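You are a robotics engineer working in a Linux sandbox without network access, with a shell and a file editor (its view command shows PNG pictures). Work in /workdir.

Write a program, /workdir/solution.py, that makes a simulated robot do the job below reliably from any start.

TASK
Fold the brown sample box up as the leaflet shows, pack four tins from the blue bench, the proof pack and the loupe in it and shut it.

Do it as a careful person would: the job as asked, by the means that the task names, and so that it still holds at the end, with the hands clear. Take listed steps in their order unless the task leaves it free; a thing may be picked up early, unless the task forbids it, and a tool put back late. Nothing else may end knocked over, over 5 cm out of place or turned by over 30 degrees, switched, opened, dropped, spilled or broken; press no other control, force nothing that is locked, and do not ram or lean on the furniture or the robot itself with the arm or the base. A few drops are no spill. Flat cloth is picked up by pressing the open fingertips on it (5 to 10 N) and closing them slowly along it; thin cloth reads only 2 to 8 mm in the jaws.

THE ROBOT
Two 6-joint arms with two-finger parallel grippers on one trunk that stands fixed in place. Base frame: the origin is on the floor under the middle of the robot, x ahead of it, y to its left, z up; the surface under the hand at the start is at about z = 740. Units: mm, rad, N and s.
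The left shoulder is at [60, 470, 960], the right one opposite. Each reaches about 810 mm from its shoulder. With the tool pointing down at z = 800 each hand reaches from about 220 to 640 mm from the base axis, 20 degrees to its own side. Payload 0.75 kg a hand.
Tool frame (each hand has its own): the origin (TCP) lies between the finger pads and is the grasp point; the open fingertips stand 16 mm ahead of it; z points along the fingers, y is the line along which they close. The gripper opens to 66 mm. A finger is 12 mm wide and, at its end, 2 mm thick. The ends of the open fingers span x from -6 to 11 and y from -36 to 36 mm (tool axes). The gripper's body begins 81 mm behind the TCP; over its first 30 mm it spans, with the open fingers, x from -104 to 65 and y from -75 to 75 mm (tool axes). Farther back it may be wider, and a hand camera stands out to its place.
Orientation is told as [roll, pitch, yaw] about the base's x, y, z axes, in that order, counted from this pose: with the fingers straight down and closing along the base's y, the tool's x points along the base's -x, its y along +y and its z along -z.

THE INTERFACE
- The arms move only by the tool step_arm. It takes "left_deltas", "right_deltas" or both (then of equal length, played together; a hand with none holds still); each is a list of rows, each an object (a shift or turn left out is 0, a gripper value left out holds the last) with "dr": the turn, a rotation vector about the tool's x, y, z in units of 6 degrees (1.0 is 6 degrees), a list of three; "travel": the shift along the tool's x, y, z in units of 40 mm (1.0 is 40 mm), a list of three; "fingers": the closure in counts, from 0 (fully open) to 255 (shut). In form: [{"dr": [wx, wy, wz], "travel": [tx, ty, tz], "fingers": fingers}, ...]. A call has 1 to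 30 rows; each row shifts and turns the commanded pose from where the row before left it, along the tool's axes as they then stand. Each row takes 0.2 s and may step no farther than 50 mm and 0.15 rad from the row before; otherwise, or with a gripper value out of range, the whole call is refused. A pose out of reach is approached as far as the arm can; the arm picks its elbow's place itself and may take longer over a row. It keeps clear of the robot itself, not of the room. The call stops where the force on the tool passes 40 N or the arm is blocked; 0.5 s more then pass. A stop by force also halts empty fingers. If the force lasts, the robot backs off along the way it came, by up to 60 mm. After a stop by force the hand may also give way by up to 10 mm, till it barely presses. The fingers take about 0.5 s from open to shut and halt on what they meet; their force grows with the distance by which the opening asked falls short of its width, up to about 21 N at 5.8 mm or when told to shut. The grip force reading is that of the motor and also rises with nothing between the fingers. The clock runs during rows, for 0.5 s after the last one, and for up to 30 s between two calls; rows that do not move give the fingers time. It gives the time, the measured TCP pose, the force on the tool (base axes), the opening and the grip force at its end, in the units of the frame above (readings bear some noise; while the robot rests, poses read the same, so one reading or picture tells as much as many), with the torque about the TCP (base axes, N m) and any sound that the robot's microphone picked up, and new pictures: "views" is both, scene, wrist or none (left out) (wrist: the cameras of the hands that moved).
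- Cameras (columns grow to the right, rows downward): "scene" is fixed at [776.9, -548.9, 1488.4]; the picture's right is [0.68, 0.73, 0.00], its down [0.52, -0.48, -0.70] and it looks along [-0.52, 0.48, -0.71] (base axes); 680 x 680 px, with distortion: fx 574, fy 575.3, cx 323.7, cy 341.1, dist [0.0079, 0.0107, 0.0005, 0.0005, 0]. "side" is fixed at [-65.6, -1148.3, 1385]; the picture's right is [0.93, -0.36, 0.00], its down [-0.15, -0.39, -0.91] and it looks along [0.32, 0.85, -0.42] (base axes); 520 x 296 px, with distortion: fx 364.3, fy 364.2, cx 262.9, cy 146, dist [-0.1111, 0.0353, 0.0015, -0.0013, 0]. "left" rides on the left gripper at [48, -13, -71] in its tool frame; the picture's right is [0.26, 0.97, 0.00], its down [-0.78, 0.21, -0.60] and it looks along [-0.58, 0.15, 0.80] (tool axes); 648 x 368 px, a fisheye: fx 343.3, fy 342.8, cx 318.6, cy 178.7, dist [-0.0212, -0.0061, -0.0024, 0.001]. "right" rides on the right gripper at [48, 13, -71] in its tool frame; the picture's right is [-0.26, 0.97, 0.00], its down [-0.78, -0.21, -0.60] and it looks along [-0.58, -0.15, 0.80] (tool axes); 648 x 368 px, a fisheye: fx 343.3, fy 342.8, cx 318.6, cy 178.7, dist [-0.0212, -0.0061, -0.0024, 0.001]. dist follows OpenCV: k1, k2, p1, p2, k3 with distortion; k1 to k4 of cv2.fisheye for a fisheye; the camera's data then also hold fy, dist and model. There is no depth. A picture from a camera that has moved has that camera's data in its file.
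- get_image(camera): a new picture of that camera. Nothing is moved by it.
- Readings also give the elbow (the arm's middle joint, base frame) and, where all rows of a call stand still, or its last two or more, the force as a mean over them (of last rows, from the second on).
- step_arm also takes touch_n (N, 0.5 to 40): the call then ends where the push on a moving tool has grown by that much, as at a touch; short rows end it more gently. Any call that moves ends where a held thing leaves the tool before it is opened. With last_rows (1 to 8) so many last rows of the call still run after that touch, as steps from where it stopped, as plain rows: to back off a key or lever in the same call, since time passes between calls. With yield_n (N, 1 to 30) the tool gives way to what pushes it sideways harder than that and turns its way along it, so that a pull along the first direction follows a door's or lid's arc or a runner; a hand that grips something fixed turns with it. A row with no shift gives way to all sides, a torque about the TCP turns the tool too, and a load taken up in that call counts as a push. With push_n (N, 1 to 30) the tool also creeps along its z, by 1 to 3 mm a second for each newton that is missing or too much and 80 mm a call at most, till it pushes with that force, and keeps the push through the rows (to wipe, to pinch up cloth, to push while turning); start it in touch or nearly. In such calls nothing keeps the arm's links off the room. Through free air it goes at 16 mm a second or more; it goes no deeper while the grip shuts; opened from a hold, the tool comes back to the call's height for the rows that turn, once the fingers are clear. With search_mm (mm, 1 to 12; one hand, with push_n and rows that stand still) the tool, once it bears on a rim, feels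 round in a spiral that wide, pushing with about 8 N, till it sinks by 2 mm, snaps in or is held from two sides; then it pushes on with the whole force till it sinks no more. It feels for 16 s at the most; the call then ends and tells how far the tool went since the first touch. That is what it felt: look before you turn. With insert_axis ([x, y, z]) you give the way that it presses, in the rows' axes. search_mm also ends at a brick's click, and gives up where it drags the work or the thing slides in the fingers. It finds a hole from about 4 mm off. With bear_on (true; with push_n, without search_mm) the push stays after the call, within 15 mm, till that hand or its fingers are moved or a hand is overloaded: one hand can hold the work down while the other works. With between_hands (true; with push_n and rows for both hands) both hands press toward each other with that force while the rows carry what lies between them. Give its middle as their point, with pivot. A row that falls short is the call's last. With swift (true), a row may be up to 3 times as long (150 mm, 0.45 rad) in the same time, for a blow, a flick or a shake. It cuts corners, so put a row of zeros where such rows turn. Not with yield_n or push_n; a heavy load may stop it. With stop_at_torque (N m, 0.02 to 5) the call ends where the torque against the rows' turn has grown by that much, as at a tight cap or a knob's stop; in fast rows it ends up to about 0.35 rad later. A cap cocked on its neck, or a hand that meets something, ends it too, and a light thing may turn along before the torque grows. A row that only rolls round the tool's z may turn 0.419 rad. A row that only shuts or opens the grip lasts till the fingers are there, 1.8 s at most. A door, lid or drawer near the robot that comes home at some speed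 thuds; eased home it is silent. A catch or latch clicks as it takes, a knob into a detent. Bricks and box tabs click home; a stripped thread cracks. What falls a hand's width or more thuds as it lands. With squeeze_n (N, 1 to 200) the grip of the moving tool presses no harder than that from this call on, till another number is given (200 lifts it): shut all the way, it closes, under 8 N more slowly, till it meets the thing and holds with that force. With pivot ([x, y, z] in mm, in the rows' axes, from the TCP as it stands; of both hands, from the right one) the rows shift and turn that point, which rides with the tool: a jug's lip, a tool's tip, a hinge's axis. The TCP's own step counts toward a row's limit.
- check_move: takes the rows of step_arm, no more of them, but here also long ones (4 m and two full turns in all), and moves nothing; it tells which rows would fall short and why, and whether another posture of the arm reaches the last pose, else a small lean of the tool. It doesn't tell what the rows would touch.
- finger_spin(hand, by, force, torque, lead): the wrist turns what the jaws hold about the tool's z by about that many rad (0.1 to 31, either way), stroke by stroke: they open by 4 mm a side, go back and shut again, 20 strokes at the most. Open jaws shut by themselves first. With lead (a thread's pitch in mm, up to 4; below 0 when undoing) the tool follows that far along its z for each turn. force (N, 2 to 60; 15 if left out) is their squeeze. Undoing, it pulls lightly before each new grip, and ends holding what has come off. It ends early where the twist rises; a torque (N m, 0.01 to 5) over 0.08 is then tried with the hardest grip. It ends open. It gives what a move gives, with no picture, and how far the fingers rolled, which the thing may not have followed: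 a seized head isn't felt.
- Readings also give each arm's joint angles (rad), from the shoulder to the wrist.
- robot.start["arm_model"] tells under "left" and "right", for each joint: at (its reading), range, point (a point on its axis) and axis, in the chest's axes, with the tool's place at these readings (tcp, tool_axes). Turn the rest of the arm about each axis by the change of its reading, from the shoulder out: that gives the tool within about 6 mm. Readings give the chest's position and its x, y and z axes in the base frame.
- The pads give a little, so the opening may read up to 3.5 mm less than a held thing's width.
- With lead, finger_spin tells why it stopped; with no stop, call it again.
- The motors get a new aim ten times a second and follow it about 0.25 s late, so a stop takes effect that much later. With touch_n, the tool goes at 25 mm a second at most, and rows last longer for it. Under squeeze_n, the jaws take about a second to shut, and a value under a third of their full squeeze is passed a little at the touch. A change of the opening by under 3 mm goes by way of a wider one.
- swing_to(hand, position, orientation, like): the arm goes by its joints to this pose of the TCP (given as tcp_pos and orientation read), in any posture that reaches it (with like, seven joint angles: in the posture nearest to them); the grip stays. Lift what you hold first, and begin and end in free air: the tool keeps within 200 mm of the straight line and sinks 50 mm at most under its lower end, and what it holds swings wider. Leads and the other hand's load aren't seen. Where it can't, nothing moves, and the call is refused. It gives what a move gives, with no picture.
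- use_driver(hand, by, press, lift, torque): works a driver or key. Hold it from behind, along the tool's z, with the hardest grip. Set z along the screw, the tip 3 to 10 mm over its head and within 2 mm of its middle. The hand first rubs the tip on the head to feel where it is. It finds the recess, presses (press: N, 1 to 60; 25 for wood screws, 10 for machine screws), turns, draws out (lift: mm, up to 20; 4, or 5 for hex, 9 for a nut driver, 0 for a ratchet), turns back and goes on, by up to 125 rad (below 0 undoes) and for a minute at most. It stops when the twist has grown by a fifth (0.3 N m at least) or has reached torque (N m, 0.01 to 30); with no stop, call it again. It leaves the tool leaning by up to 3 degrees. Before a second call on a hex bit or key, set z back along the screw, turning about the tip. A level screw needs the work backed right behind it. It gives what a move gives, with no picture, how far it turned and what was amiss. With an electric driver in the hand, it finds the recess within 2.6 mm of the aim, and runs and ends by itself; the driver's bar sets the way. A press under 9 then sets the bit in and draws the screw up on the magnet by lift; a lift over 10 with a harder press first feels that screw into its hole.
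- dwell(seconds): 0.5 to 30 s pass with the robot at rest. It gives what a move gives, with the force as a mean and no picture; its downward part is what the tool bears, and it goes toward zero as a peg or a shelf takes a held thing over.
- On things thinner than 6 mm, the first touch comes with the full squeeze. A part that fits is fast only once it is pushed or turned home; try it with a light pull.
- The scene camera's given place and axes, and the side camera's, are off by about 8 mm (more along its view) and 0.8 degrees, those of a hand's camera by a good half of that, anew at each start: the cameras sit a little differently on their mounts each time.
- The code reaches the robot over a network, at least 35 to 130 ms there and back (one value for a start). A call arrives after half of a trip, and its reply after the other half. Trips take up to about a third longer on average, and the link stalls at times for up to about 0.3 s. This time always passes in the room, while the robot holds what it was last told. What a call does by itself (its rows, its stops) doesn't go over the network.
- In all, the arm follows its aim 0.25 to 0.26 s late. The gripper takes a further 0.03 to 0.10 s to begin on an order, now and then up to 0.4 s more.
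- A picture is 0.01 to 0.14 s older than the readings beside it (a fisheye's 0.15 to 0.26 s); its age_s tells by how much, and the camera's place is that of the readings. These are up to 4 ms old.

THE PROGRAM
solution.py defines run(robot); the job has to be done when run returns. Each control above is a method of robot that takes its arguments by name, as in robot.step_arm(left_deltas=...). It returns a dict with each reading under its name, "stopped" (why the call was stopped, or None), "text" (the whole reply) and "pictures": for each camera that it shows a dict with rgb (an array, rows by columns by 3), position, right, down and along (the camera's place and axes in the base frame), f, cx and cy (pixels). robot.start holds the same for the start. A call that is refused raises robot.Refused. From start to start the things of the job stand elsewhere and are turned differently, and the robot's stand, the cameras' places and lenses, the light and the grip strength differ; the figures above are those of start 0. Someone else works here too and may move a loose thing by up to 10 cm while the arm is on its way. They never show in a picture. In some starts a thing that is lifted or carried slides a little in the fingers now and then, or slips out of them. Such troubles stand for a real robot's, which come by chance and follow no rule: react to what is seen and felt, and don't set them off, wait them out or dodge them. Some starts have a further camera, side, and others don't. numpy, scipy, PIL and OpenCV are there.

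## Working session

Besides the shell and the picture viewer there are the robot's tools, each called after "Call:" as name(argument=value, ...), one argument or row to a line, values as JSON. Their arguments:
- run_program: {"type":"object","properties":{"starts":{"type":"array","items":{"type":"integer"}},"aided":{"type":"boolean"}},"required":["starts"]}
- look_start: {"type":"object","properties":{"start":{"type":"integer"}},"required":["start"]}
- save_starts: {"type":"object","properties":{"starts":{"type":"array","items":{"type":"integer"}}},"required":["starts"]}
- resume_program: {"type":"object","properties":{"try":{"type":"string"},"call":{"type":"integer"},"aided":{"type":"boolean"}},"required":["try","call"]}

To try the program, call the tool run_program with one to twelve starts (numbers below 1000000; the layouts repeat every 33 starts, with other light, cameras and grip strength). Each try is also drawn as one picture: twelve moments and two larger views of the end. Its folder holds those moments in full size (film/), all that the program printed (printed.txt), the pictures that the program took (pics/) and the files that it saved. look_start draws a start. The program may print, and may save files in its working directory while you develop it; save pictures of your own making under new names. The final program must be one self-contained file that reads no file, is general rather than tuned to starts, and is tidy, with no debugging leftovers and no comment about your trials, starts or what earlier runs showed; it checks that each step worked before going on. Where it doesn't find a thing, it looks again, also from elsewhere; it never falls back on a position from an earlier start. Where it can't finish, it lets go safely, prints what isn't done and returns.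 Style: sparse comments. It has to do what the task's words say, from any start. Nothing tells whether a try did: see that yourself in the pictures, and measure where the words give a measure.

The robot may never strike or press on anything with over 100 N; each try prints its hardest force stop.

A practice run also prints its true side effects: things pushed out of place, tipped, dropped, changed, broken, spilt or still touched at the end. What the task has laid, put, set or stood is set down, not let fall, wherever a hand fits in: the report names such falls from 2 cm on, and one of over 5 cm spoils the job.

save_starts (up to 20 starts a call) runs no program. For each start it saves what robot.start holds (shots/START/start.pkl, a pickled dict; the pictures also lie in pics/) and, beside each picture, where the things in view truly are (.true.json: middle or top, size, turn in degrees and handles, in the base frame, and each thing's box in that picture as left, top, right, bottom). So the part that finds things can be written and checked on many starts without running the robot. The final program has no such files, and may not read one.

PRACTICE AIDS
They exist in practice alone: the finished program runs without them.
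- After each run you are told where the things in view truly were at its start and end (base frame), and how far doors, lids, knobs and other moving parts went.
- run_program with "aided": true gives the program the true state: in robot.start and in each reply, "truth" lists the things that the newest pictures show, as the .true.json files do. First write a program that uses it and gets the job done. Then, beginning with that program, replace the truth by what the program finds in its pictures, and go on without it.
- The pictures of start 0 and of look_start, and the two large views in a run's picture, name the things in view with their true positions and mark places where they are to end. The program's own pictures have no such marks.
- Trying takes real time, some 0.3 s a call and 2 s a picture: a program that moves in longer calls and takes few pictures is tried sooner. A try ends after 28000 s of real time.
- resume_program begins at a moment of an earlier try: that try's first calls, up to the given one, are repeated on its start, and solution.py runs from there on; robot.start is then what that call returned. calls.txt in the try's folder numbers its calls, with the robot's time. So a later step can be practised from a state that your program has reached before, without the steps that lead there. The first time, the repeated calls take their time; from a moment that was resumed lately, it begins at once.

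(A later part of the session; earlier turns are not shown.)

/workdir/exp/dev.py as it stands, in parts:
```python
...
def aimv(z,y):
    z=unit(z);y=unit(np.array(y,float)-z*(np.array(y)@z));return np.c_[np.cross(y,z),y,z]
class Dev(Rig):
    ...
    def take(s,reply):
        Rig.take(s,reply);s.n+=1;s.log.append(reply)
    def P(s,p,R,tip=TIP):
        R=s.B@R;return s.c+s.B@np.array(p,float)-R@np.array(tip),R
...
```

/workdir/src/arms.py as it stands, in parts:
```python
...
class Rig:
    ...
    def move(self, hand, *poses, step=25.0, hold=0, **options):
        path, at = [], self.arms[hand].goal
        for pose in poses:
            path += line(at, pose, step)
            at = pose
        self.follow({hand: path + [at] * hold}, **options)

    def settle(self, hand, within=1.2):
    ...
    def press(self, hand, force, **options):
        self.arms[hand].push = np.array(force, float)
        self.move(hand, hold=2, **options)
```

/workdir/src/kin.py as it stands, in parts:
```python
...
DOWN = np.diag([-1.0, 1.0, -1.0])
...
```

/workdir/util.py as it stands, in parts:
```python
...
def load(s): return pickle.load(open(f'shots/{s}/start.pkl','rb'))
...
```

```bash
cd /workdir && ls && cat src/kin.py src/arms.py exp/dev.py mk.sh && cat exp/e7.py
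```

```text
exp
mk.sh
mont.py
pics
runs
shots
solution.py
src
start0
util.py
v.py
view
import numpy as np
import cv2
from scipy.optimize import least_squares
from scipy.spatial.transform import Rotation as Rot

HANDS = ('left', 'right')
SIGN = {'left': -1.0, 'right': 1.0}
DOWN = np.diag([-1.0, 1.0, -1.0])
X, Y, Z = np.eye(3)
UPPER, BEND, FORE, PALM = 305.9, 0.1965, 300.0, 199.8
Q_LOW = np.array([-3.05, -1.81, 0.04, -3.05, -1.83, -3.05])
Q_HIGH = np.array([3.05, 1.22, 3.10, 3.05, 2.19, 3.05])


def unit(v):
    v = np.asarray(v, float)
    return v / (np.linalg.norm(v, axis=-1, keepdims=True) + 1e-12)


def rot(vec):
    return cv2.Rodrigues(np.asarray(vec, float))[0]


def rotvec(m):
    return Rot.from_matrix(m).as_rotvec()


def wrap(a):
    return (a + np.pi) % (2 * np.pi) - np.pi


def shoulder(hand):
    return np.array([60.0, -470.0 * SIGN[hand], 960.0])


def chain(hand, q):
    """TCP position and axes, and each joint's point and axis."""
    s = SIGN[hand]
    o = shoulder(hand)
    a = rot(Z * s * q[0])
    elbow = o + a @ rot(Y * (q[1] + BEND)) @ Z * UPPER
    b = a @ rot(Y * (q[1] + q[2]))
    wrist = elbow + b @ Z * FORE
    c = b @ rot(Z * s * q[3])
    d = c @ rot(Y * q[4])
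    points = np.array([o, o, elbow, wrist, wrist, wrist])
    axes = np.array([Z * s, a @ Y, a @ Y, b @ Z * s, c @ Y, d @ Z * s])
    return wrist + d @ Z * PALM, d @ rot(Z * s * q[5]), points, axes


def inverse(hand, p, R, near=None):
    """Joint angles for a TCP pose, or None where it is out of reach."""
    s = SIGN[hand]
    w = p - R[:, 2] * PALM - shoulder(hand)
    r, dist = np.hypot(w[0], w[1]), np.linalg.norm(w)
    c = (dist ** 2 - UPPER ** 2 - FORE ** 2) / (2 * UPPER * FORE)
    if abs(c) >= 1:
        return None
    turn, knee = np.arctan2(w[1], w[0]), np.arccos(c)
    lean = np.arctan2(r, w[2]) - np.arctan2(FORE * np.sin(knee), UPPER + FORE * c)
    m = (rot(Z * turn) @ rot(Y * (lean + knee))).T @ R
    roll, spin = np.arctan2(m[1, 2], m[0, 2]), np.arctan2(m[2, 1], -m[2, 0])
    q = np.array([s * turn, lean - BEND, knee + BEND, s * roll, np.arccos(np.clip(m[2, 2], -1, 1)), s * spin])
    if near is not None:
        flipped = np.r_[q[:3], wrap(q[3] + np.pi), -q[4], wrap(q[5] + np.pi)]
        if np.abs(flipped - near).sum() < np.abs(q - near).sum():
            return flipped
    return q


def gravity(hand, q):
    """Rough torque of the arm's own weight about each joint, N m."""
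    p, R, points, axes = chain(hand, q)
    o, elbow, wrist = points[0], points[2], points[3]
    masses = ((1, 0.8, o + 0.68 * (elbow - o)), (2, 0.75, elbow + 0.63 * (wrist - elbow)),
              (5, 0.95, p + R @ [-8.0, 0.0, -110.0]))
    torque = np.zeros(6)
    for joint, kg, at in masses:
        torque[:joint + 1] += np.sum(np.cross(at - points, -Z * kg * 0.00981) * axes, 1)[:joint + 1]
    return torque


STIFFNESS = np.array([43.0, 230, 230, 78, 45, 10])
SAG = np.array([0, 2.0, 2.5, 6, 10, 0]) / 1000
LAG = np.array([2.4, 3.4, 6.2, 3.7, 2.7, 2.5]) / 1000
LAG_BY_LOAD = np.array([0, 1.35, 0, 0, 0, 0]) / 1000
TIP = np.array([2.5, 0.0, 16.0])


class Trouble(Exception):
    pass


def blend(a, b, t):
    return a[0] + (b[0] - a[0]) * t, a[1] @ rot(rotvec(a[1].T @ b[1]) * t)


def line(a, b, step=25.0, turn=0.11):
    n = int(max(1, np.ceil(np.linalg.norm(b[0] - a[0]) / step),
                np.ceil(np.linalg.norm(rotvec(a[1].T @ b[1])) / turn)))
    return [blend(a, b, (i + 1) / n) for i in range(n)]


class Arm:
    """One arm: 'aim' is what its motors were told, 'goal' the true pose that is meant."""

    def __init__(self, name, reply):
        self.name = name
        self.offset = np.zeros(6)
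        self.mount = np.zeros(6)
        self.read(reply)
        self.aim = chain(name, inverse(name, *self.seen) - SAG * gravity(name, self.q))[:2]
        self.rest()

    def read(self, reply):
        self.seen = (np.array(reply[self.name + '_tcp_pos']),
                     Rot.from_euler('xyz', reply[self.name + '_orientation']).as_matrix() @ DOWN)
        self.q = np.delete(reply[self.name + '_joint angles'], 2)
        self.opening = reply[self.name + '_opening']
        self.force = np.array(reply[self.name + '_ft_force'])

    def rest(self):
        self.goal, self.q_goal = self.pose, self.q + self.offset
        self.lead, self.trim, self.push = np.zeros(6), np.zeros(3), np.zeros(3)

    @property
    def pose(self):
        p, R = chain(self.name, self.q + self.offset)[:2]
        return p + self.seen[0] - chain(self.name, self.q)[0], R

    def row(self, pose, opening=None):
        q = inverse(self.name, pose[0] + self.trim, pose[1], near=self.q_goal)
        if q is None or (q < Q_LOW).any() or (q > Q_HIGH).any():
            raise Trouble(f'a pose is out of the {self.name} arm\'s reach')
        load = gravity(self.name, q)
        lag = LAG + LAG_BY_LOAD * np.abs(load)
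        self.lead = np.clip(self.lead + (q - self.q_goal) / 0.002, -1, 1)
        points, axes = chain(self.name, q)[2:]
        torque = np.cross(axes, pose[0] + pose[1] @ TIP - points) @ self.push / 1000
        p, R = chain(self.name, q - self.offset + self.lead * lag - SAG * load + torque / STIFFNESS)[:2]
        row = {'travel': (self.aim[1].T @ (p - self.aim[0]) / 40).tolist(),
               'dr': (rotvec(self.aim[1].T @ R) / np.radians(6)).tolist()}
        if opening is not None:
            row['fingers'] = float(np.clip(255 * (1 - opening / 66), 0, 255))
        self.aim, self.goal, self.q_goal = (p, R), pose, q
        return row


class Rig:
    def __init__(self, robot):
        self.robot = robot
        self.arms = {h: Arm(h, robot.start) for h in HANDS}
        self.reply = robot.start

    def take(self, reply):
        self.reply = reply
        for arm in self.arms.values():
            arm.read(reply)

    def follow(self, paths, opening=None, views=None, **options):
        """Play one pose a row for each hand named."""
        count = max(len(path) for path in paths.values())
        for first in range(0, count, 30):
            span = range(first, min(count, first + 30))
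            rows = {h + '_deltas': [self.arms[h].row(path[min(i, len(path) - 1)], opening if i == 0 else None)
                                    for i in span] for h, path in paths.items()}
            if views and span[-1] == count - 1:
                options['views'] = views
            self.take(self.robot.step_arm(**rows, **options))
            short = [str(v) for k, v in self.reply.items() if 'out of reach' in k]
            if self.reply['stopped'] or short:
                raise Trouble(self.reply['stopped'] or short[0])

    def move(self, hand, *poses, step=25.0, hold=0, **options):
        path, at = [], self.arms[hand].goal
        for pose in poses:
            path += line(at, pose, step)
            at = pose
        self.follow({hand: path + [at] * hold}, **options)

    def settle(self, hand, within=1.2):
        arm = self.arms[hand]
        for _ in range(3):
            miss = arm.goal[0] - arm.pose[0]
            if np.linalg.norm(miss) < within:
                return
            arm.trim = np.clip(arm.trim + 0.8 * miss, -8, 8)
            self.move(hand, hold=1)

    def press(self, hand, force, **options):
        self.arms[hand].push = np.array(force, float)
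        self.move(hand, hold=2, **options)
import pickle
np.set_printoptions(suppress=True,linewidth=170)
TIP=np.array([2.5,0,16.])
def aimv(z,y):
    z=unit(z);y=unit(np.array(y,float)-z*(np.array(y)@z));return np.c_[np.cross(y,z),y,z]
class Dev(Rig):
    def __init__(s,robot,c=(358,-62),yaw=-1.5):
        Rig.__init__(s,robot);s.n=0;s.log=[]
        s.arms['left'].offset=np.radians([.64,-.21,.42,1.5,-2.36,1.61]);s.arms['right'].offset=np.radians([.12,-.15,-.3,.54,.68,-1.57])
        for a in s.arms.values(): a.rest()
        s.c=np.r_[c,740.];s.B=rot(Z*np.radians(yaw))
    def take(s,reply):
        Rig.take(s,reply);s.n+=1;s.log.append(reply)
    def P(s,p,R,tip=TIP):
        R=s.B@R;return s.c+s.B@np.array(p,float)-R@np.array(tip),R
    def show(s,h,tag='',tip=TIP):
        a=s.arms[h];f=lambda P:(s.B.T@(P[0]+P[1]@np.array(tip)-s.c)).round(1)
        T=s.reply.get('truth',[])
        o=' '.join(f"{''.join(w[0] for w in t['name'][17:].split()) if t['name'][17:]!='lid' else 'lid'}={t['now']:.0f}" for t in T if abs(t.get('now',0))>0.5)
        b=['box %d %d %d y%d t%d'%(*t['centre'],t['yaw'],t['tilt']) for t in T if t['name']=='brown sample box']
        snd=[v for k,v in s.reply.items() if 'sound' in k or 'heard' in k]
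        print(s.n,tag,h[0],'goal',f(a.goal),'at',f(a.pose),'F',(s.B.T@a.force).round(),'w',a.opening,*b,o,*snd)
cat src/kin.py src/arms.py exp/dev.py "$@" > solution.py
def run(robot):
    g=Dev(robot);a=g.arms['right']
    g.move('left',(np.array([300,300,1020.]),DOWN),opening=0)
    def pose(I,phi,w):
        return g.P(I,aimv([np.sin(phi),0,-np.cos(phi)],[-1,0,0]),[2.5,w/2,16])
    def show(t=''):
        g.show('right',t,[2.5,a.opening/2,16]);print('      roll',np.degrees(np.arcsin(-a.pose[1][2,1])).round(1),'grip',g.reply['right_grasp_force'])
    ph=-2/66
    g.move('right',pose([80,-40,40],ph,66));g.move('right',pose([80,-40,16],ph,66),step=8);g.settle('right')
    g.move('right',pose([80,-40,5],ph,66),step=4);g.press('right',[0,0,-8],views='wrist');show()
    g.move('right',pose([80,-40,5],ph,60),step=1,opening=0,squeeze_n=4,hold=3,views='wrist');show()
    arm=a.opening-44.3
    for th in(5,12,25,40,55,70):
        t=np.radians(th);d=np.array([arm+44.3*np.cos(t),44.3*np.sin(t)-2])
        g.move('right',pose([80,-40,5],np.arctan2(d[1],d[0]),np.hypot(*d)),step=1.5,views='wrist' if th in(25,70) else None);show(th)
    g.move('right',opening=66,hold=2);show()
    g.take(robot.dwell(seconds=10));show()
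    g.move('right',hold=1,views='both');show()
```

View /workdir/start0/pics/000_scene.png

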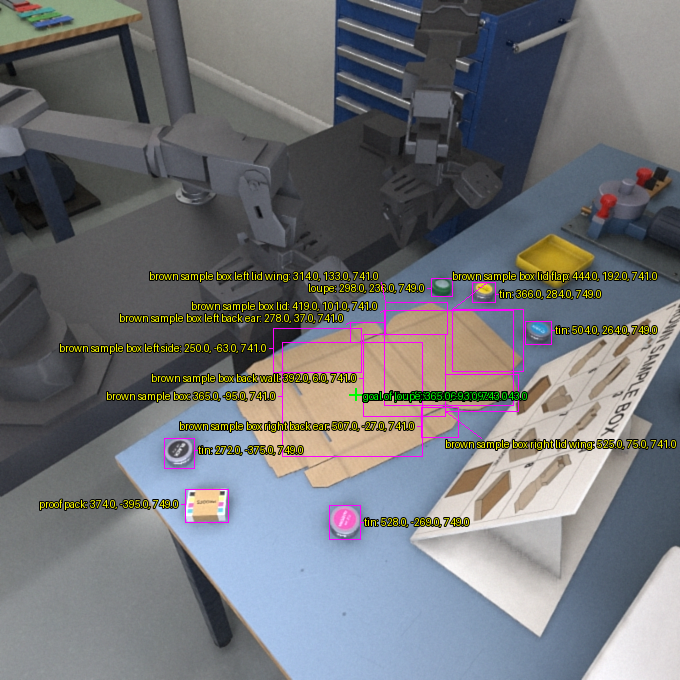

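```bash
cd /workdir && ls view runs runs/009* | head -80; cat runs/009*/printed.txt 2>/dev/null || find runs -name printed.txt | tail -3; python3 - <<'E'
import json,glob
f=glob.glob('shots/24/pics/*scene*.true.json')[0]
for t in json.load(open(f)) if isinstance(json.load(open(f)),list) else json.load(open(f)).items(): print(t)
E
```

```text
runs:
003_start0
004_start24
005_start24
006_start24
006_start8
007_start24
008_start24
009_start24

runs/009_start24:
calls.txt
film
film.png
pics
printed.txt
solution.py

view:
a.png
b.png
8  r goal [ 80.2 -40.    5. ] at [ 79.6 -40.2   4.6] F [-5. -4. 15.] w 65.6 box 358 -62 741 y-2 t0 
      roll -2.0 grip 0.1
9  r goal [ 79.9 -40.    5. ] at [ 79.4 -40.2   4.7] F [13. 12.  1.] w 60.2 box 358 -62 741 y-2 t0 
      roll -2.0 grip 5.5
10 5 r goal [ 80.1 -40.    5. ] at [ 79.5 -40.8   4.7] F [11. 12.  2.] w 59.8 box 358 -62 741 y-2 t0 rs=5
      roll 1.4 grip 4.3
11 12 r goal [ 87.8 -40.    6. ] at [ 83.4 -40.8   5. ] F [8. 9. 3.] w 43.9 box 360 -63 741 y-1 t0 rs=1
      roll 6.3 grip 1.0
12 25 r goal [ 97.6 -40.   10.2] at [ 91.2 -40.7   5.6] F [ 6.  8. -3.] w 21.8 box 366 -63 742 y0 t0 rs=1
      roll 15.8 grip 0.0
13 40 r goal [104.9 -40.   18.2] at [100.1 -46.2   5.6] F [ 9. 11. -6.] w 0.0 box 369 -65 741 y0 t0 rs=1
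      roll 26.6 grip 0.1
14 55 r goal [100.7 -40.   22.1] at [ 95.8 -45.9   9.6] F [ 6.  8. -6.] w 0.0 box 369 -65 741 y0 t0 rs=1
      roll 38.1 grip 0.1
15 70 r goal [ 95.5 -40.   24.8] at [ 90.3 -44.8  10.1] F [1. 2. 2.] w 0.0 box 369 -65 741 y0 t0 rs=1
      roll 50.0 grip 0.0
16  r goal [ 76.  -40.   -0.1] at [ 85.5 -44.6   5.6] F [ 2. -4. 18.] w 63.2 box 369 -65 741 y0 t0 rs=1
      roll 52.5 grip 0.0
17  r goal [ 75.9 -40.   -0.2] at [ 85.1 -44.6   5.5] F [ 3. -3. 18.] w 63.6 box 369 -64 741 y0 t0 rs=1
      roll 52.5 grip 0.1
18  r goal [ 75.9 -40.   -0.2] at [ 85.1 -44.6   5.5] F [ 3. -3. 18.] w 63.6 box 369 -64 741 y0 t0 rs=1
      roll 52.5 grip 0.0
('time_s', 0.0)
('things', [{'name': 'brown sample box', 'centre': [358.0, -62.0, 741.0], 'size': [193.0, 163.0, 3.0], 'yaw': -2.0, 'tilt': 0, 'foot_top_z': [740.0, 743.0], 'box': [278, 358, 418, 482]}, {'name': 'tin', 'centre': [462.0, -279.0, 749.0], 'size': [43.0, 43.0, 19.0], 'yaw': -76.0, 'tilt': 0, 'foot_top_z': [740.0, 759.0], 'box': [482, 404, 511, 432]}, {'name': 'brown sample box inside', 'top': [358.0, -60.0, 743.0], 'size': [166.0, 126.0], 'yaw': -2.0}, {'name': 'tin', 'centre': [549.0, -331.0, 749.0], 'size': [43.0, 43.0, 19.0], 'yaw': 8.0, 'tilt': 0, 'foot_top_z': [740.0, 759.0], 'box': [527, 379, 555, 406]}, {'name': 'tin', 'centre': [270.0, 390.0, 749.0], 'size': [43.0, 43.0, 19.0], 'yaw': 169.0, 'tilt': 0, 'foot_top_z': [740.0, 759.0], 'box': [93, 339, 120, 363]}, {'name': 'tin', 'centre': [610.0, 250.0, 749.0], 'size': [43.0, 43.0, 19.0], 'yaw': -110.0, 'tilt': 0, 'foot_top_z': [740.0, 759.0], 'box': [260, 255, 281, 274]}, {'name': 'proof pack', 'centre': [386.0, -320.0, 749.0], 'size': [55.0, 40.0, 18.0], 'yaw': 150.0, 'tilt': 0, 'foot_top_z': [740.0, 758.0], 'box': [483, 444, 528, 484]}, {'name':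 'loupe', 'centre': [537.0, 337.0, 749.0], 'size': [40.0, 40.0, 19.0], 'yaw': 175.0, 'tilt': 0, 'foot_top_z': [740.0, 759.0], 'box': [206, 263, 226, 283]}, {'name': 'brown sample box inner wall', 'centre': [353.0, -217.0, 741.0], 'handles': [[353.0, -232.0, 741.0]], 'moves': 'turns', 'axis': [-1.0, 0.03, 0.0], 'pivot': [354.0, -195.0, 741.0], 'now': 0.0, 'shut_open': [90.0, 0.0], 'box': [397, 407, 469, 507]}, {'name': 'brown sample box wall top', 'centre': [354.0, -192.0, 741.0], 'moves': 'turns', 'axis': [-1.0, 0.03, 0.0], 'pivot': [354.0, -189.0, 741.0], 'now': -0.0, 'shut_open': [90.0, 0.0], 'box': [395, 405, 445, 495]}, {'name': 'brown sample box front wall', 'centre': [355.0, -166.0, 741.0], 'moves': 'turns', 'axis': [-1.0, 0.03, 0.0], 'pivot': [355.0, -144.0, 741.0], 'now': -0.0, 'shut_open': [90.0, 0.0], 'box': [367, 394, 444, 496]}, {'name': 'brown sample box lid', 'centre': [363.0, 141.0, 741.0], 'moves': 'turns', 'axis': [1.0, -0.03, 0.0], 'pivot': [361.0, 65.0, 741.0], 'now': 0.0, 'shut_open': [90.0, 0.0], 'box': [184, 320, 313, 424]}, {'name': 'brown sample box left lid wing', 'centre': [254.0, 147.0, 741.0], 'handles': [[243.0, 158.0, 741.0]], 'moves': 'turns', 'axis': [0.03, 1.0, 0.0], 'pivot': [271.0, 144.0, 741.0], 'now': 0.0, 'shut_open': [90.0, 0.0], 'box': [180, 388, 254, 429]}, {'name': 'brown sample box back wall', 'centre': [360.0, 42.0, 741.0], 'moves': 'turns', 'axis': [1.0, -0.03, 0.0], 'pivot': [360.0, 20.0, 741.0], 'now': -0.0, 'shut_open': [90.0, 0.0], 'box': [254, 349, 336, 437]}, {'name': 'brown sample box right front ear', 'centre': [474.0, -172.0, 741.0], 'handles': [[469.0, -194.0, 741.0]], 'moves': 'turns', 'axis': [-1.0, 0.03, 0.0], 'pivot': [475.0, -143.0, 741.0], 'now': -0.0, 'shut_open': [90.0, 0.0], 'box': [417, 376, 456, 406]}, {'name':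 'brown sample box left back ear', 'centre': [242.0, 45.0, 741.0], 'handles': [[251.0, 64.0, 741.0]], 'moves': 'turns', 'axis': [1.0, -0.03, 0.0], 'pivot': [240.0, 19.0, 741.0], 'now': 0.0, 'shut_open': [90.0, 0.0], 'box': [242, 426, 278, 457]}])
```

```bash
cd /workdir && cat v.py mont.py util.py; ls runs/009_start24/pics runs/009_start24/film; cat runs/009_start24/calls.txt | cut -c1-300 | head -30; ls pics
```

```text
# v.py run cam-regex cols scale [crop x0 y0 x1 y1 for scene]
import sys,glob,re,cv2,os
from mont import mont
d=sorted(glob.glob('runs/*'))[-1] if sys.argv[1]=='.' else glob.glob(f'runs/{int(sys.argv[1]):03d}_*')[0]
fs=[f for f in sorted(glob.glob(d+'/pics/*.png')) if re.search(sys.argv[2],os.path.basename(f)) and not os.path.basename(f).startswith('000')]
ims=[]
for f in fs:
    im=cv2.imread(f)
    if 'scene' in f and len(sys.argv)>5:
        x0,y0,w=map(int,sys.argv[5:8]);im=cv2.resize(im[y0:y0+w*368//648,x0:x0+w],(648,368),interpolation=cv2.INTER_CUBIC)
    cv2.putText(im,os.path.basename(f)[:-4],(5,20),0,.6,(0,255,255),2);ims.append(im)
print(len(ims));mont(ims,int(sys.argv[3]),'view/a.png',float(sys.argv[4]))
import sys,cv2,numpy as np
def mont(ims,cols,out,scale=1):
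    h=max(i.shape[0] for i in ims);w=max(i.shape[1] for i in ims)
    rows=(len(ims)+cols-1)//cols
    M=np.zeros((rows*h,cols*w,3),np.uint8)
    for k,i in enumerate(ims):
        M[k//cols*h:k//cols*h+i.shape[0],k%cols*w:k%cols*w+i.shape[1]]=i
    if scale!=1: M=cv2.resize(M,None,fx=scale,fy=scale,interpolation=cv2.INTER_AREA if scale<1 else cv2.INTER_CUBIC)
    cv2.imwrite(out,M)
if __name__=='__main__':
    mont([cv2.imread(f) for f in sys.argv[4:]],int(sys.argv[2]),sys.argv[1],float(sys.argv[3]))
import numpy as np,cv2,json,glob,pickle
def load(s): return pickle.load(open(f'shots/{s}/start.pkl','rb'))
def truth(s):
    T={}
    for f in glob.glob(f'shots/{s}/pics/*.true.json'):
        for t in json.load(open(f))['things']:
            T[(t['name'],tuple(t.get('centre',t.get('top'))))]=t
    return list(T.values())
def project(p,P):
    P=np.asarray(P,float)-p['position']
    x=P@np.asarray(p['right']);y=P@np.asarray(p['down']);z=P@np.asarray(p['along'])
    k=p['dist']
    if p['model']=='fisheye':
        r=np.hypot(x,y)+1e-9;t=np.arctan2(r,z);t2=t*t
        s=t*(1+t2*(k[0]+t2*(k[1]+t2*(k[2]+t2*k[3]))))/r
        a,b=x*s,y*s
    else:
        z=np.maximum(z,1e-3);x=x/z;y=y/z;r2=x*x+y*y
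        s=1+r2*(k[0]+r2*(k[1]+r2*k[4]))
        a=x*s+2*k[2]*x*y+k[3]*(r2+2*x*x);b=y*s+k[2]*(r2+2*y*y)+2*k[3]*x*y
    return np.stack([p['f']*a+p['cx'],p['fy']*b+p['cy']],-1)
runs/009_start24/film:
00_0s.png
01_6s.png
02_6s.png
03_11s.png
04_17s.png
05_17s.png
06_23s.png
07_23s.png
08_34s.png
09_35s.png
10_35s.png
11_35s.png

runs/009_start24/pics:
000_left.json
000_left.png
000_right.json
000_right.png
000_scene.json
000_scene.png
000_side.json
000_side.png
009_right.json
009_right.png
011_right.json
011_right.png
014_right.json
014_right.png
018_right.json
018_right.png
023_right.json
023_right.png
023_scene.json
023_scene.png
1 2.2 s step_arm
2 5.6 s step_arm
3 6.8 s step_arm
4 7.5 s step_arm
5 8.3 s step_arm
6 9.0 s step_arm
7 10.2 s step_arm
8 11.2 s step_arm
9 12.9 s step_arm
10 13.9 s step_arm
11 15.6 s step_arm
12 17.1 s step_arm
13 18.7 s step_arm
14 20.3 s step_arm
15 22.0 s step_arm
16 23.4 s step_arm
17 34.0 s dwell
18 34.7 s step_arm
```

View /workdir/runs/009_start24/film.png

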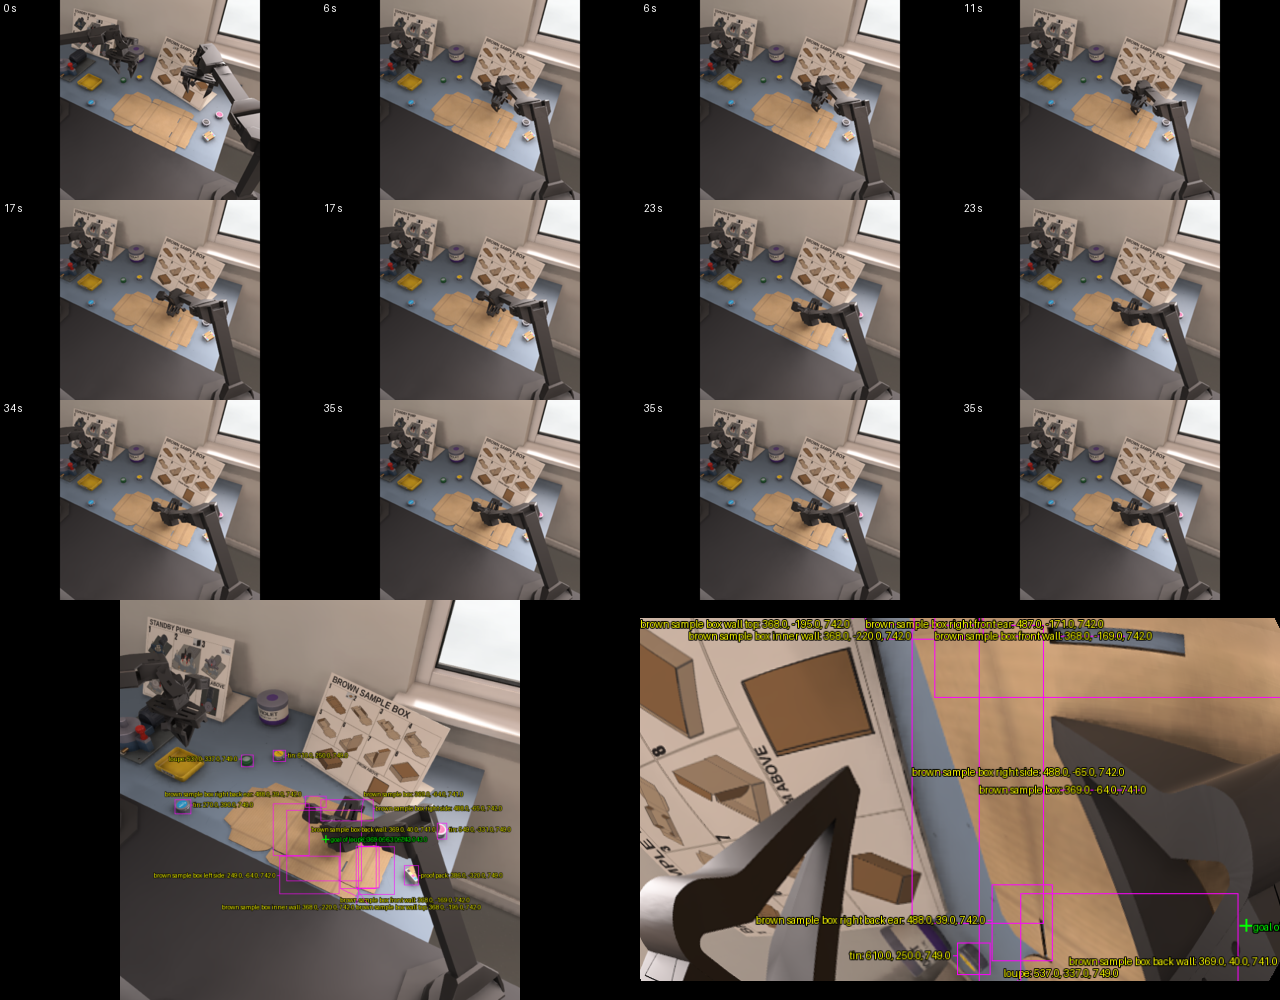

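```bash
cd /workdir && ls exp; cat exp/e5.py; cat runs/007_start24/printed.txt; cat exp/e6.py; cat runs/008_start24/printed.txt | cut -c1-400
```

```text
bot0.py
dev.py
e2.py
e3.py
e4.py
e5.py
e6.py
e7.py
fit0.py
fit1.py
fit2.py
fits.pkl
id.py
id2.py
id3.py
def run(robot):
    g=Dev(robot)
    g.move('left',(np.array([330,200,1020.]),aimv([.3,-.8,-.6],[1,0,0])),opening=0)
    RL=aimv([0.2,-.5,-1],[1,0,0])
    g.move('left',g.P([30,60,40],RL));g.move('left',g.P([30,60,14],RL),step=8);g.show('left');g.settle('left');g.show('left')
    g.move('left',g.P([30,60,3],RL),step=4);g.show('left');g.press('left',[0,0,-8]);g.show('left')
    RR=aimv([-.14,0,-1],[-1,0,0]);T=[2.5,-33,16]
    def to(p,tag='',**k): g.move('right',g.P(p,RR,T),**k);g.show('right',tag,T)
    to([150,-50,40]);to([150,-50,12],step=8);g.settle('right');g.show('right','',T)
    for z in (6,2,-2,-5): to([150,-50,z],step=3)
    for u in (146,142,138,134): to([u,-50,-3],step=2)
    for th,r in((5,38),(15,38),(30,38),(45,38),(60,38),(75,35),(90,35)):
        t=np.radians(th)
        to([96.3+r*np.cos(t),-50,1+r*np.sin(t)],th,step=2,views='wrist' if th in(15,90) else None)
    to([150,-50,40],step=4)
    g.take(robot.dwell(seconds=10));g.show('right')
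    g.move('right',hold=1,views='both');g.show('right')
3  l goal [30. 60. 14.] at [28.7 60.9 11.1] F [-4.  6.  4.] ([358.0, -62.0, 741.0], -2.0, 0) 
5  l goal [30. 60. 14.] at [30.  60.6 14.9] F [ 5. -5. -7.] ([358.0, -62.0, 741.0], -2.0, 0) 
6  l goal [30. 60.  3.] at [29.9 59.6  4.2] F [-6.  6.  5.] ([358.0, -62.0, 741.0], -2.0, 0) 
7  l goal [30. 60.  3.] at [30.1 59.6  3.9] F [-5.  6. 13.] ([358.0, -62.0, 741.0], -2.0, 0) 
8  r goal [150. -50.  40.] at [147.6 -50.9  35.6] F [-14. -12.   2.] ([358.0, -62.0, 741.0], -2.0, 0) 
9  r goal [150. -50.  12.] at [147.5 -51.3   7.3] F [-2. -1.  4.] ([358.0, -62.0, 741.0], -2.0, 0) 
10  r goal [150. -50.  12.] at [149.3 -49.8  11.1] F [-15. -12.   3.] ([358.0, -62.0, 741.0], -2.0, 0) 
11  r goal [150. -50.   6.] at [149.2 -51.    4.3] F [-10.  -9.   3.] ([358.0, -62.0, 741.0], -2.0, 0) 
12  r goal [150. -50.   2.] at [150.6 -49.7   2.7] F [-4. -4.  5.] ([358.0, -62.0, 741.0], -2.0, 0) 
13  r goal [150. -50.  -2.] at [151.  -49.6   2.6] F [-6. -6. 10.] ([358.0, -62.0, 741.0], -2.0, 0) 
14  r goal [150. -50.  -5.] at [151.1 -49.6   2.2] F [-11.  -9.  13.] ([358.0, -62.0, 741.0], -2.0, 0) 
15  r goal [146. -50.  -3.] at [150.7 -49.4   2.5] F [16. 13. -3.] ([358.0, -62.0, 741.0], -2.0, 0) 
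16  r goal [142. -50.  -3.] at [148.4 -50.8   2.5] F [17. 13. -3.] ([358.0, -62.0, 741.0], -2.0, 0) 
17  r goal [138. -50.  -3.] at [144.4 -52.1   2.5] F [18. 12. -3.] ([358.0, -62.0, 741.0], -2.0, 0) 
18  r goal [134. -50.  -3.] at [141.6 -52.4   2.3] F [16. 12. -4.] ([358.0, -62.0, 741.0], -2.0, 0) 
19 5 r goal [134.2 -50.    4.3] at [138.5 -53.1   4.5] F [ 5.  3. -7.] ([357.0, -62.0, 741.0], -2.0, 0) rs=2
20 15 r goal [133.  -50.   10.8] at [133.7 -50.2  10.5] F [13. 11. -7.] ([357.0, -62.0, 741.0], -2.0, 0) rs=1
21 30 r goal [129.2 -50.   20. ] at [130.5 -50.4  20.7] F [13. 10. -6.] ([357.0, -62.0, 741.0], -2.0, 0) rs=1
22 45 r goal [123.2 -50.   27.9] at [125.2 -49.5  28.4] F [15. 13. -6.] ([357.0, -62.0, 741.0], -2.0, 0) rs=1
23 60 r goal [115.3 -50.   33.9] at [117.3 -50.   34.5] F [16. 13. -5.] ([357.0, -62.0, 741.0], -2.0, 0) rs=1
24 75 r goal [105.4 -50.   34.8] at [107.1 -49.5  35.7] F [14. 13. -5.] ([357.0, -62.0, 741.0], -2.0, 0) rs=1
25 90 r goal [ 96.3 -50.   36. ] at [ 98.3 -50.7  37.7] F [13. 11. -4.] ([357.0, -62.0, 741.0], -2.0, 0) rs=1
26  r goal [150. -50.  40.] at [151.7 -51.   40.3] F [-15. -13.   1.] ([357.0, -62.0, 741.0], -2.0, 0) rs=1
27  r goal [117.3 -50.   44.6] at [120.1 -51.   44.4] F [-8. -6.  2.] ([357.0, -63.0, 741.0], -2.0, 0) rs=1
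28  r goal [117.3 -50.   44.6] at [120.1 -51.   44.3] F [-7. -6.  2.] ([357.0, -63.0, 741.0], -2.0, 0) rs=1
def run(robot):
    g=Dev(robot)
    g.move('left',(np.array([330,200,1020.]),aimv([.3,-.8,-.6],[1,0,0])),opening=0)
    g.move('right',(np.array([330,-300,950.]),DOWN))
    RL=aimv([0.2,-.6,-1],[1,0,0])
    g.move('left',g.P([-10,-55,40],RL));g.move('left',g.P([-10,-55,14],RL),step=8);g.settle('left')
    g.move('left',g.P([-10,-55,3],RL),step=4);g.press('left',[0,0,-8]);g.show('left')
    RR=aimv([0,1,-1],[0,1,0]);T=[2.5,-33,16]
    def to(p,tag='',**k): g.move('right',g.P(p,RR,T),**k);g.show('right',tag,T)
    to([-10,-188,50]);to([-10,-188,14],step=8);g.settle('right')
    for z in (4,-1): to([-10,-188,z],step=3)
    for v in (-180,-176,-172,-168,-164,-160): to([-10,v,-1],step=2,views='wrist' if v in(-180,-160) else None)
    for z in (3,7,12,20): to([-10,-160,z],step=2)
    to([-10,-140,30],step=3,views='both')
    to([-10,-110,35],step=3)
    to([-10,-85,35],step=3,views='both')
    to([-10,-170,35],step=5)
    g.take(robot.dwell(seconds=10));g.show('right')
    g.move('right',hold=1,views='both');g.show('right')
9  l goal [-10. -55.   3.] at [ -8.2 -54.    3.3] F [ 0. -0. 13.] box 358 -62 741 y-2 t0 
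10  r goal [ -10. -188.   50.] at [ -12.1 -189.7   48.3] F [0. 1. 4.] box 358 -62 741 y-2 t0 
11  r goal [ -10. -188.   14.] at [ -11.9 -189.4   12.1] F [-5. -3.  4.] box 358 -62 741 y-2 t0 
15  r goal [ -10. -188.    4.] at [ -11.5 -187.6    4.3] F [-6. -3.  6.] box 358 -62 741 y-2 t0 
16  r goal [ -10. -188.   -1.] at [ -11.3 -187.6    2.9] F [-9. -7. 18.] box 358 -62 741 y-2 t0 
17  r goal [ -10. -180.   -1.] at [ -10.7 -187.2    2.9] F [-15. -18.  26.] box 358 -62 741 y-2 t0 
Traceback (most recent call last):
  File "solution.py", line 226, in run
    for v in (-180,-176,-172,-168,-164,-160): to([-10,v,-1],step=2,views='wrist' if v in(-180,-160) else None)
                                              ~~^^^^^^^^^^^^^^^^^^^^^^^^^^^^^^^^^^^^^^^^^^^^^^^^^^^^^^^^^^^^^^
  File "solution.py", line 223, in to
    def to(p,tag='',**k): g.move('right',g.P(p,RR,T),**k);g.show('right',tag,T)
                          ~~~~~~^^^^^^^^^^^^^^^^^^^^^^^^^
  File "solution.py", line 179, in move
    self.follow({hand: path + [at] * hold}, **options)
    ~~~~~~~~~~~^^^^^^^^^^^^^^^^^^^^^^^^^^^^^^^^^^^^^^^
  File "solution.py", line 172, in follow
    raise Trouble(self.reply['stopped'] or short[0])
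<run_path>.Trouble: stopped in row 3 (right hand): the force on the tool passed its limit at 40 N (the readings are from after the stop); the commanded pose is now the measured one
```

```bash
cd /workdir && sed -i "s/={t\['now'\]:.0f}/={t['now']:g}/" exp/dev.py && cat > exp/e8.py <<'E'
def run(robot):
    g=Dev(robot);a=g.arms['right']
    g.move('left',(np.array([300,300,1020.]),DOWN),opening=0)
    def pose(I,phi,w):
        return g.P(I,aimv([np.sin(phi),0,-np.cos(phi)],[-1,0,0]),[2.5,w/2,16])
    def show(t=''):
        g.show('right',t,[2.5,a.opening/2,16]);print('      roll',np.degrees(np.arcsin(-a.pose[1][2,1])).round(1),'grip',g.reply['right_grasp_force'])
    ph=-2.5/66
    g.move('right',pose([80,-40,40],ph,66));g.move('right',pose([80,-40,16],ph,66),step=8);g.settle('right')
    g.move('right',pose([80,-40,5],ph,66),step=4);g.press('right',[0,0,-15]);show()
    g.move('right',pose([80,-40,5],ph,60),step=1,opening=0,squeeze_n=14,hold=3);show()
    arm=a.opening-44.3
    for th in(10,25,40,55,70):
        t=np.radians(th);d=np.array([arm+44.3*np.cos(t),44.3*np.sin(t)-2])
        g.move('right',pose([80,-40,5],np.arctan2(d[1],d[0]),np.hypot(*d)),step=3,views='wrist' if th in(25,70) else None);show(th)
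        if a.opening<np.hypot(*d)-10: break
    g.move('right',opening=66,hold=2);show()
    g.take(robot.dwell(seconds=10));show()
    g.move('right',hold=1,views='both');show()
E
sh mk.sh exp/e8.py
```

```text
(no output)
```

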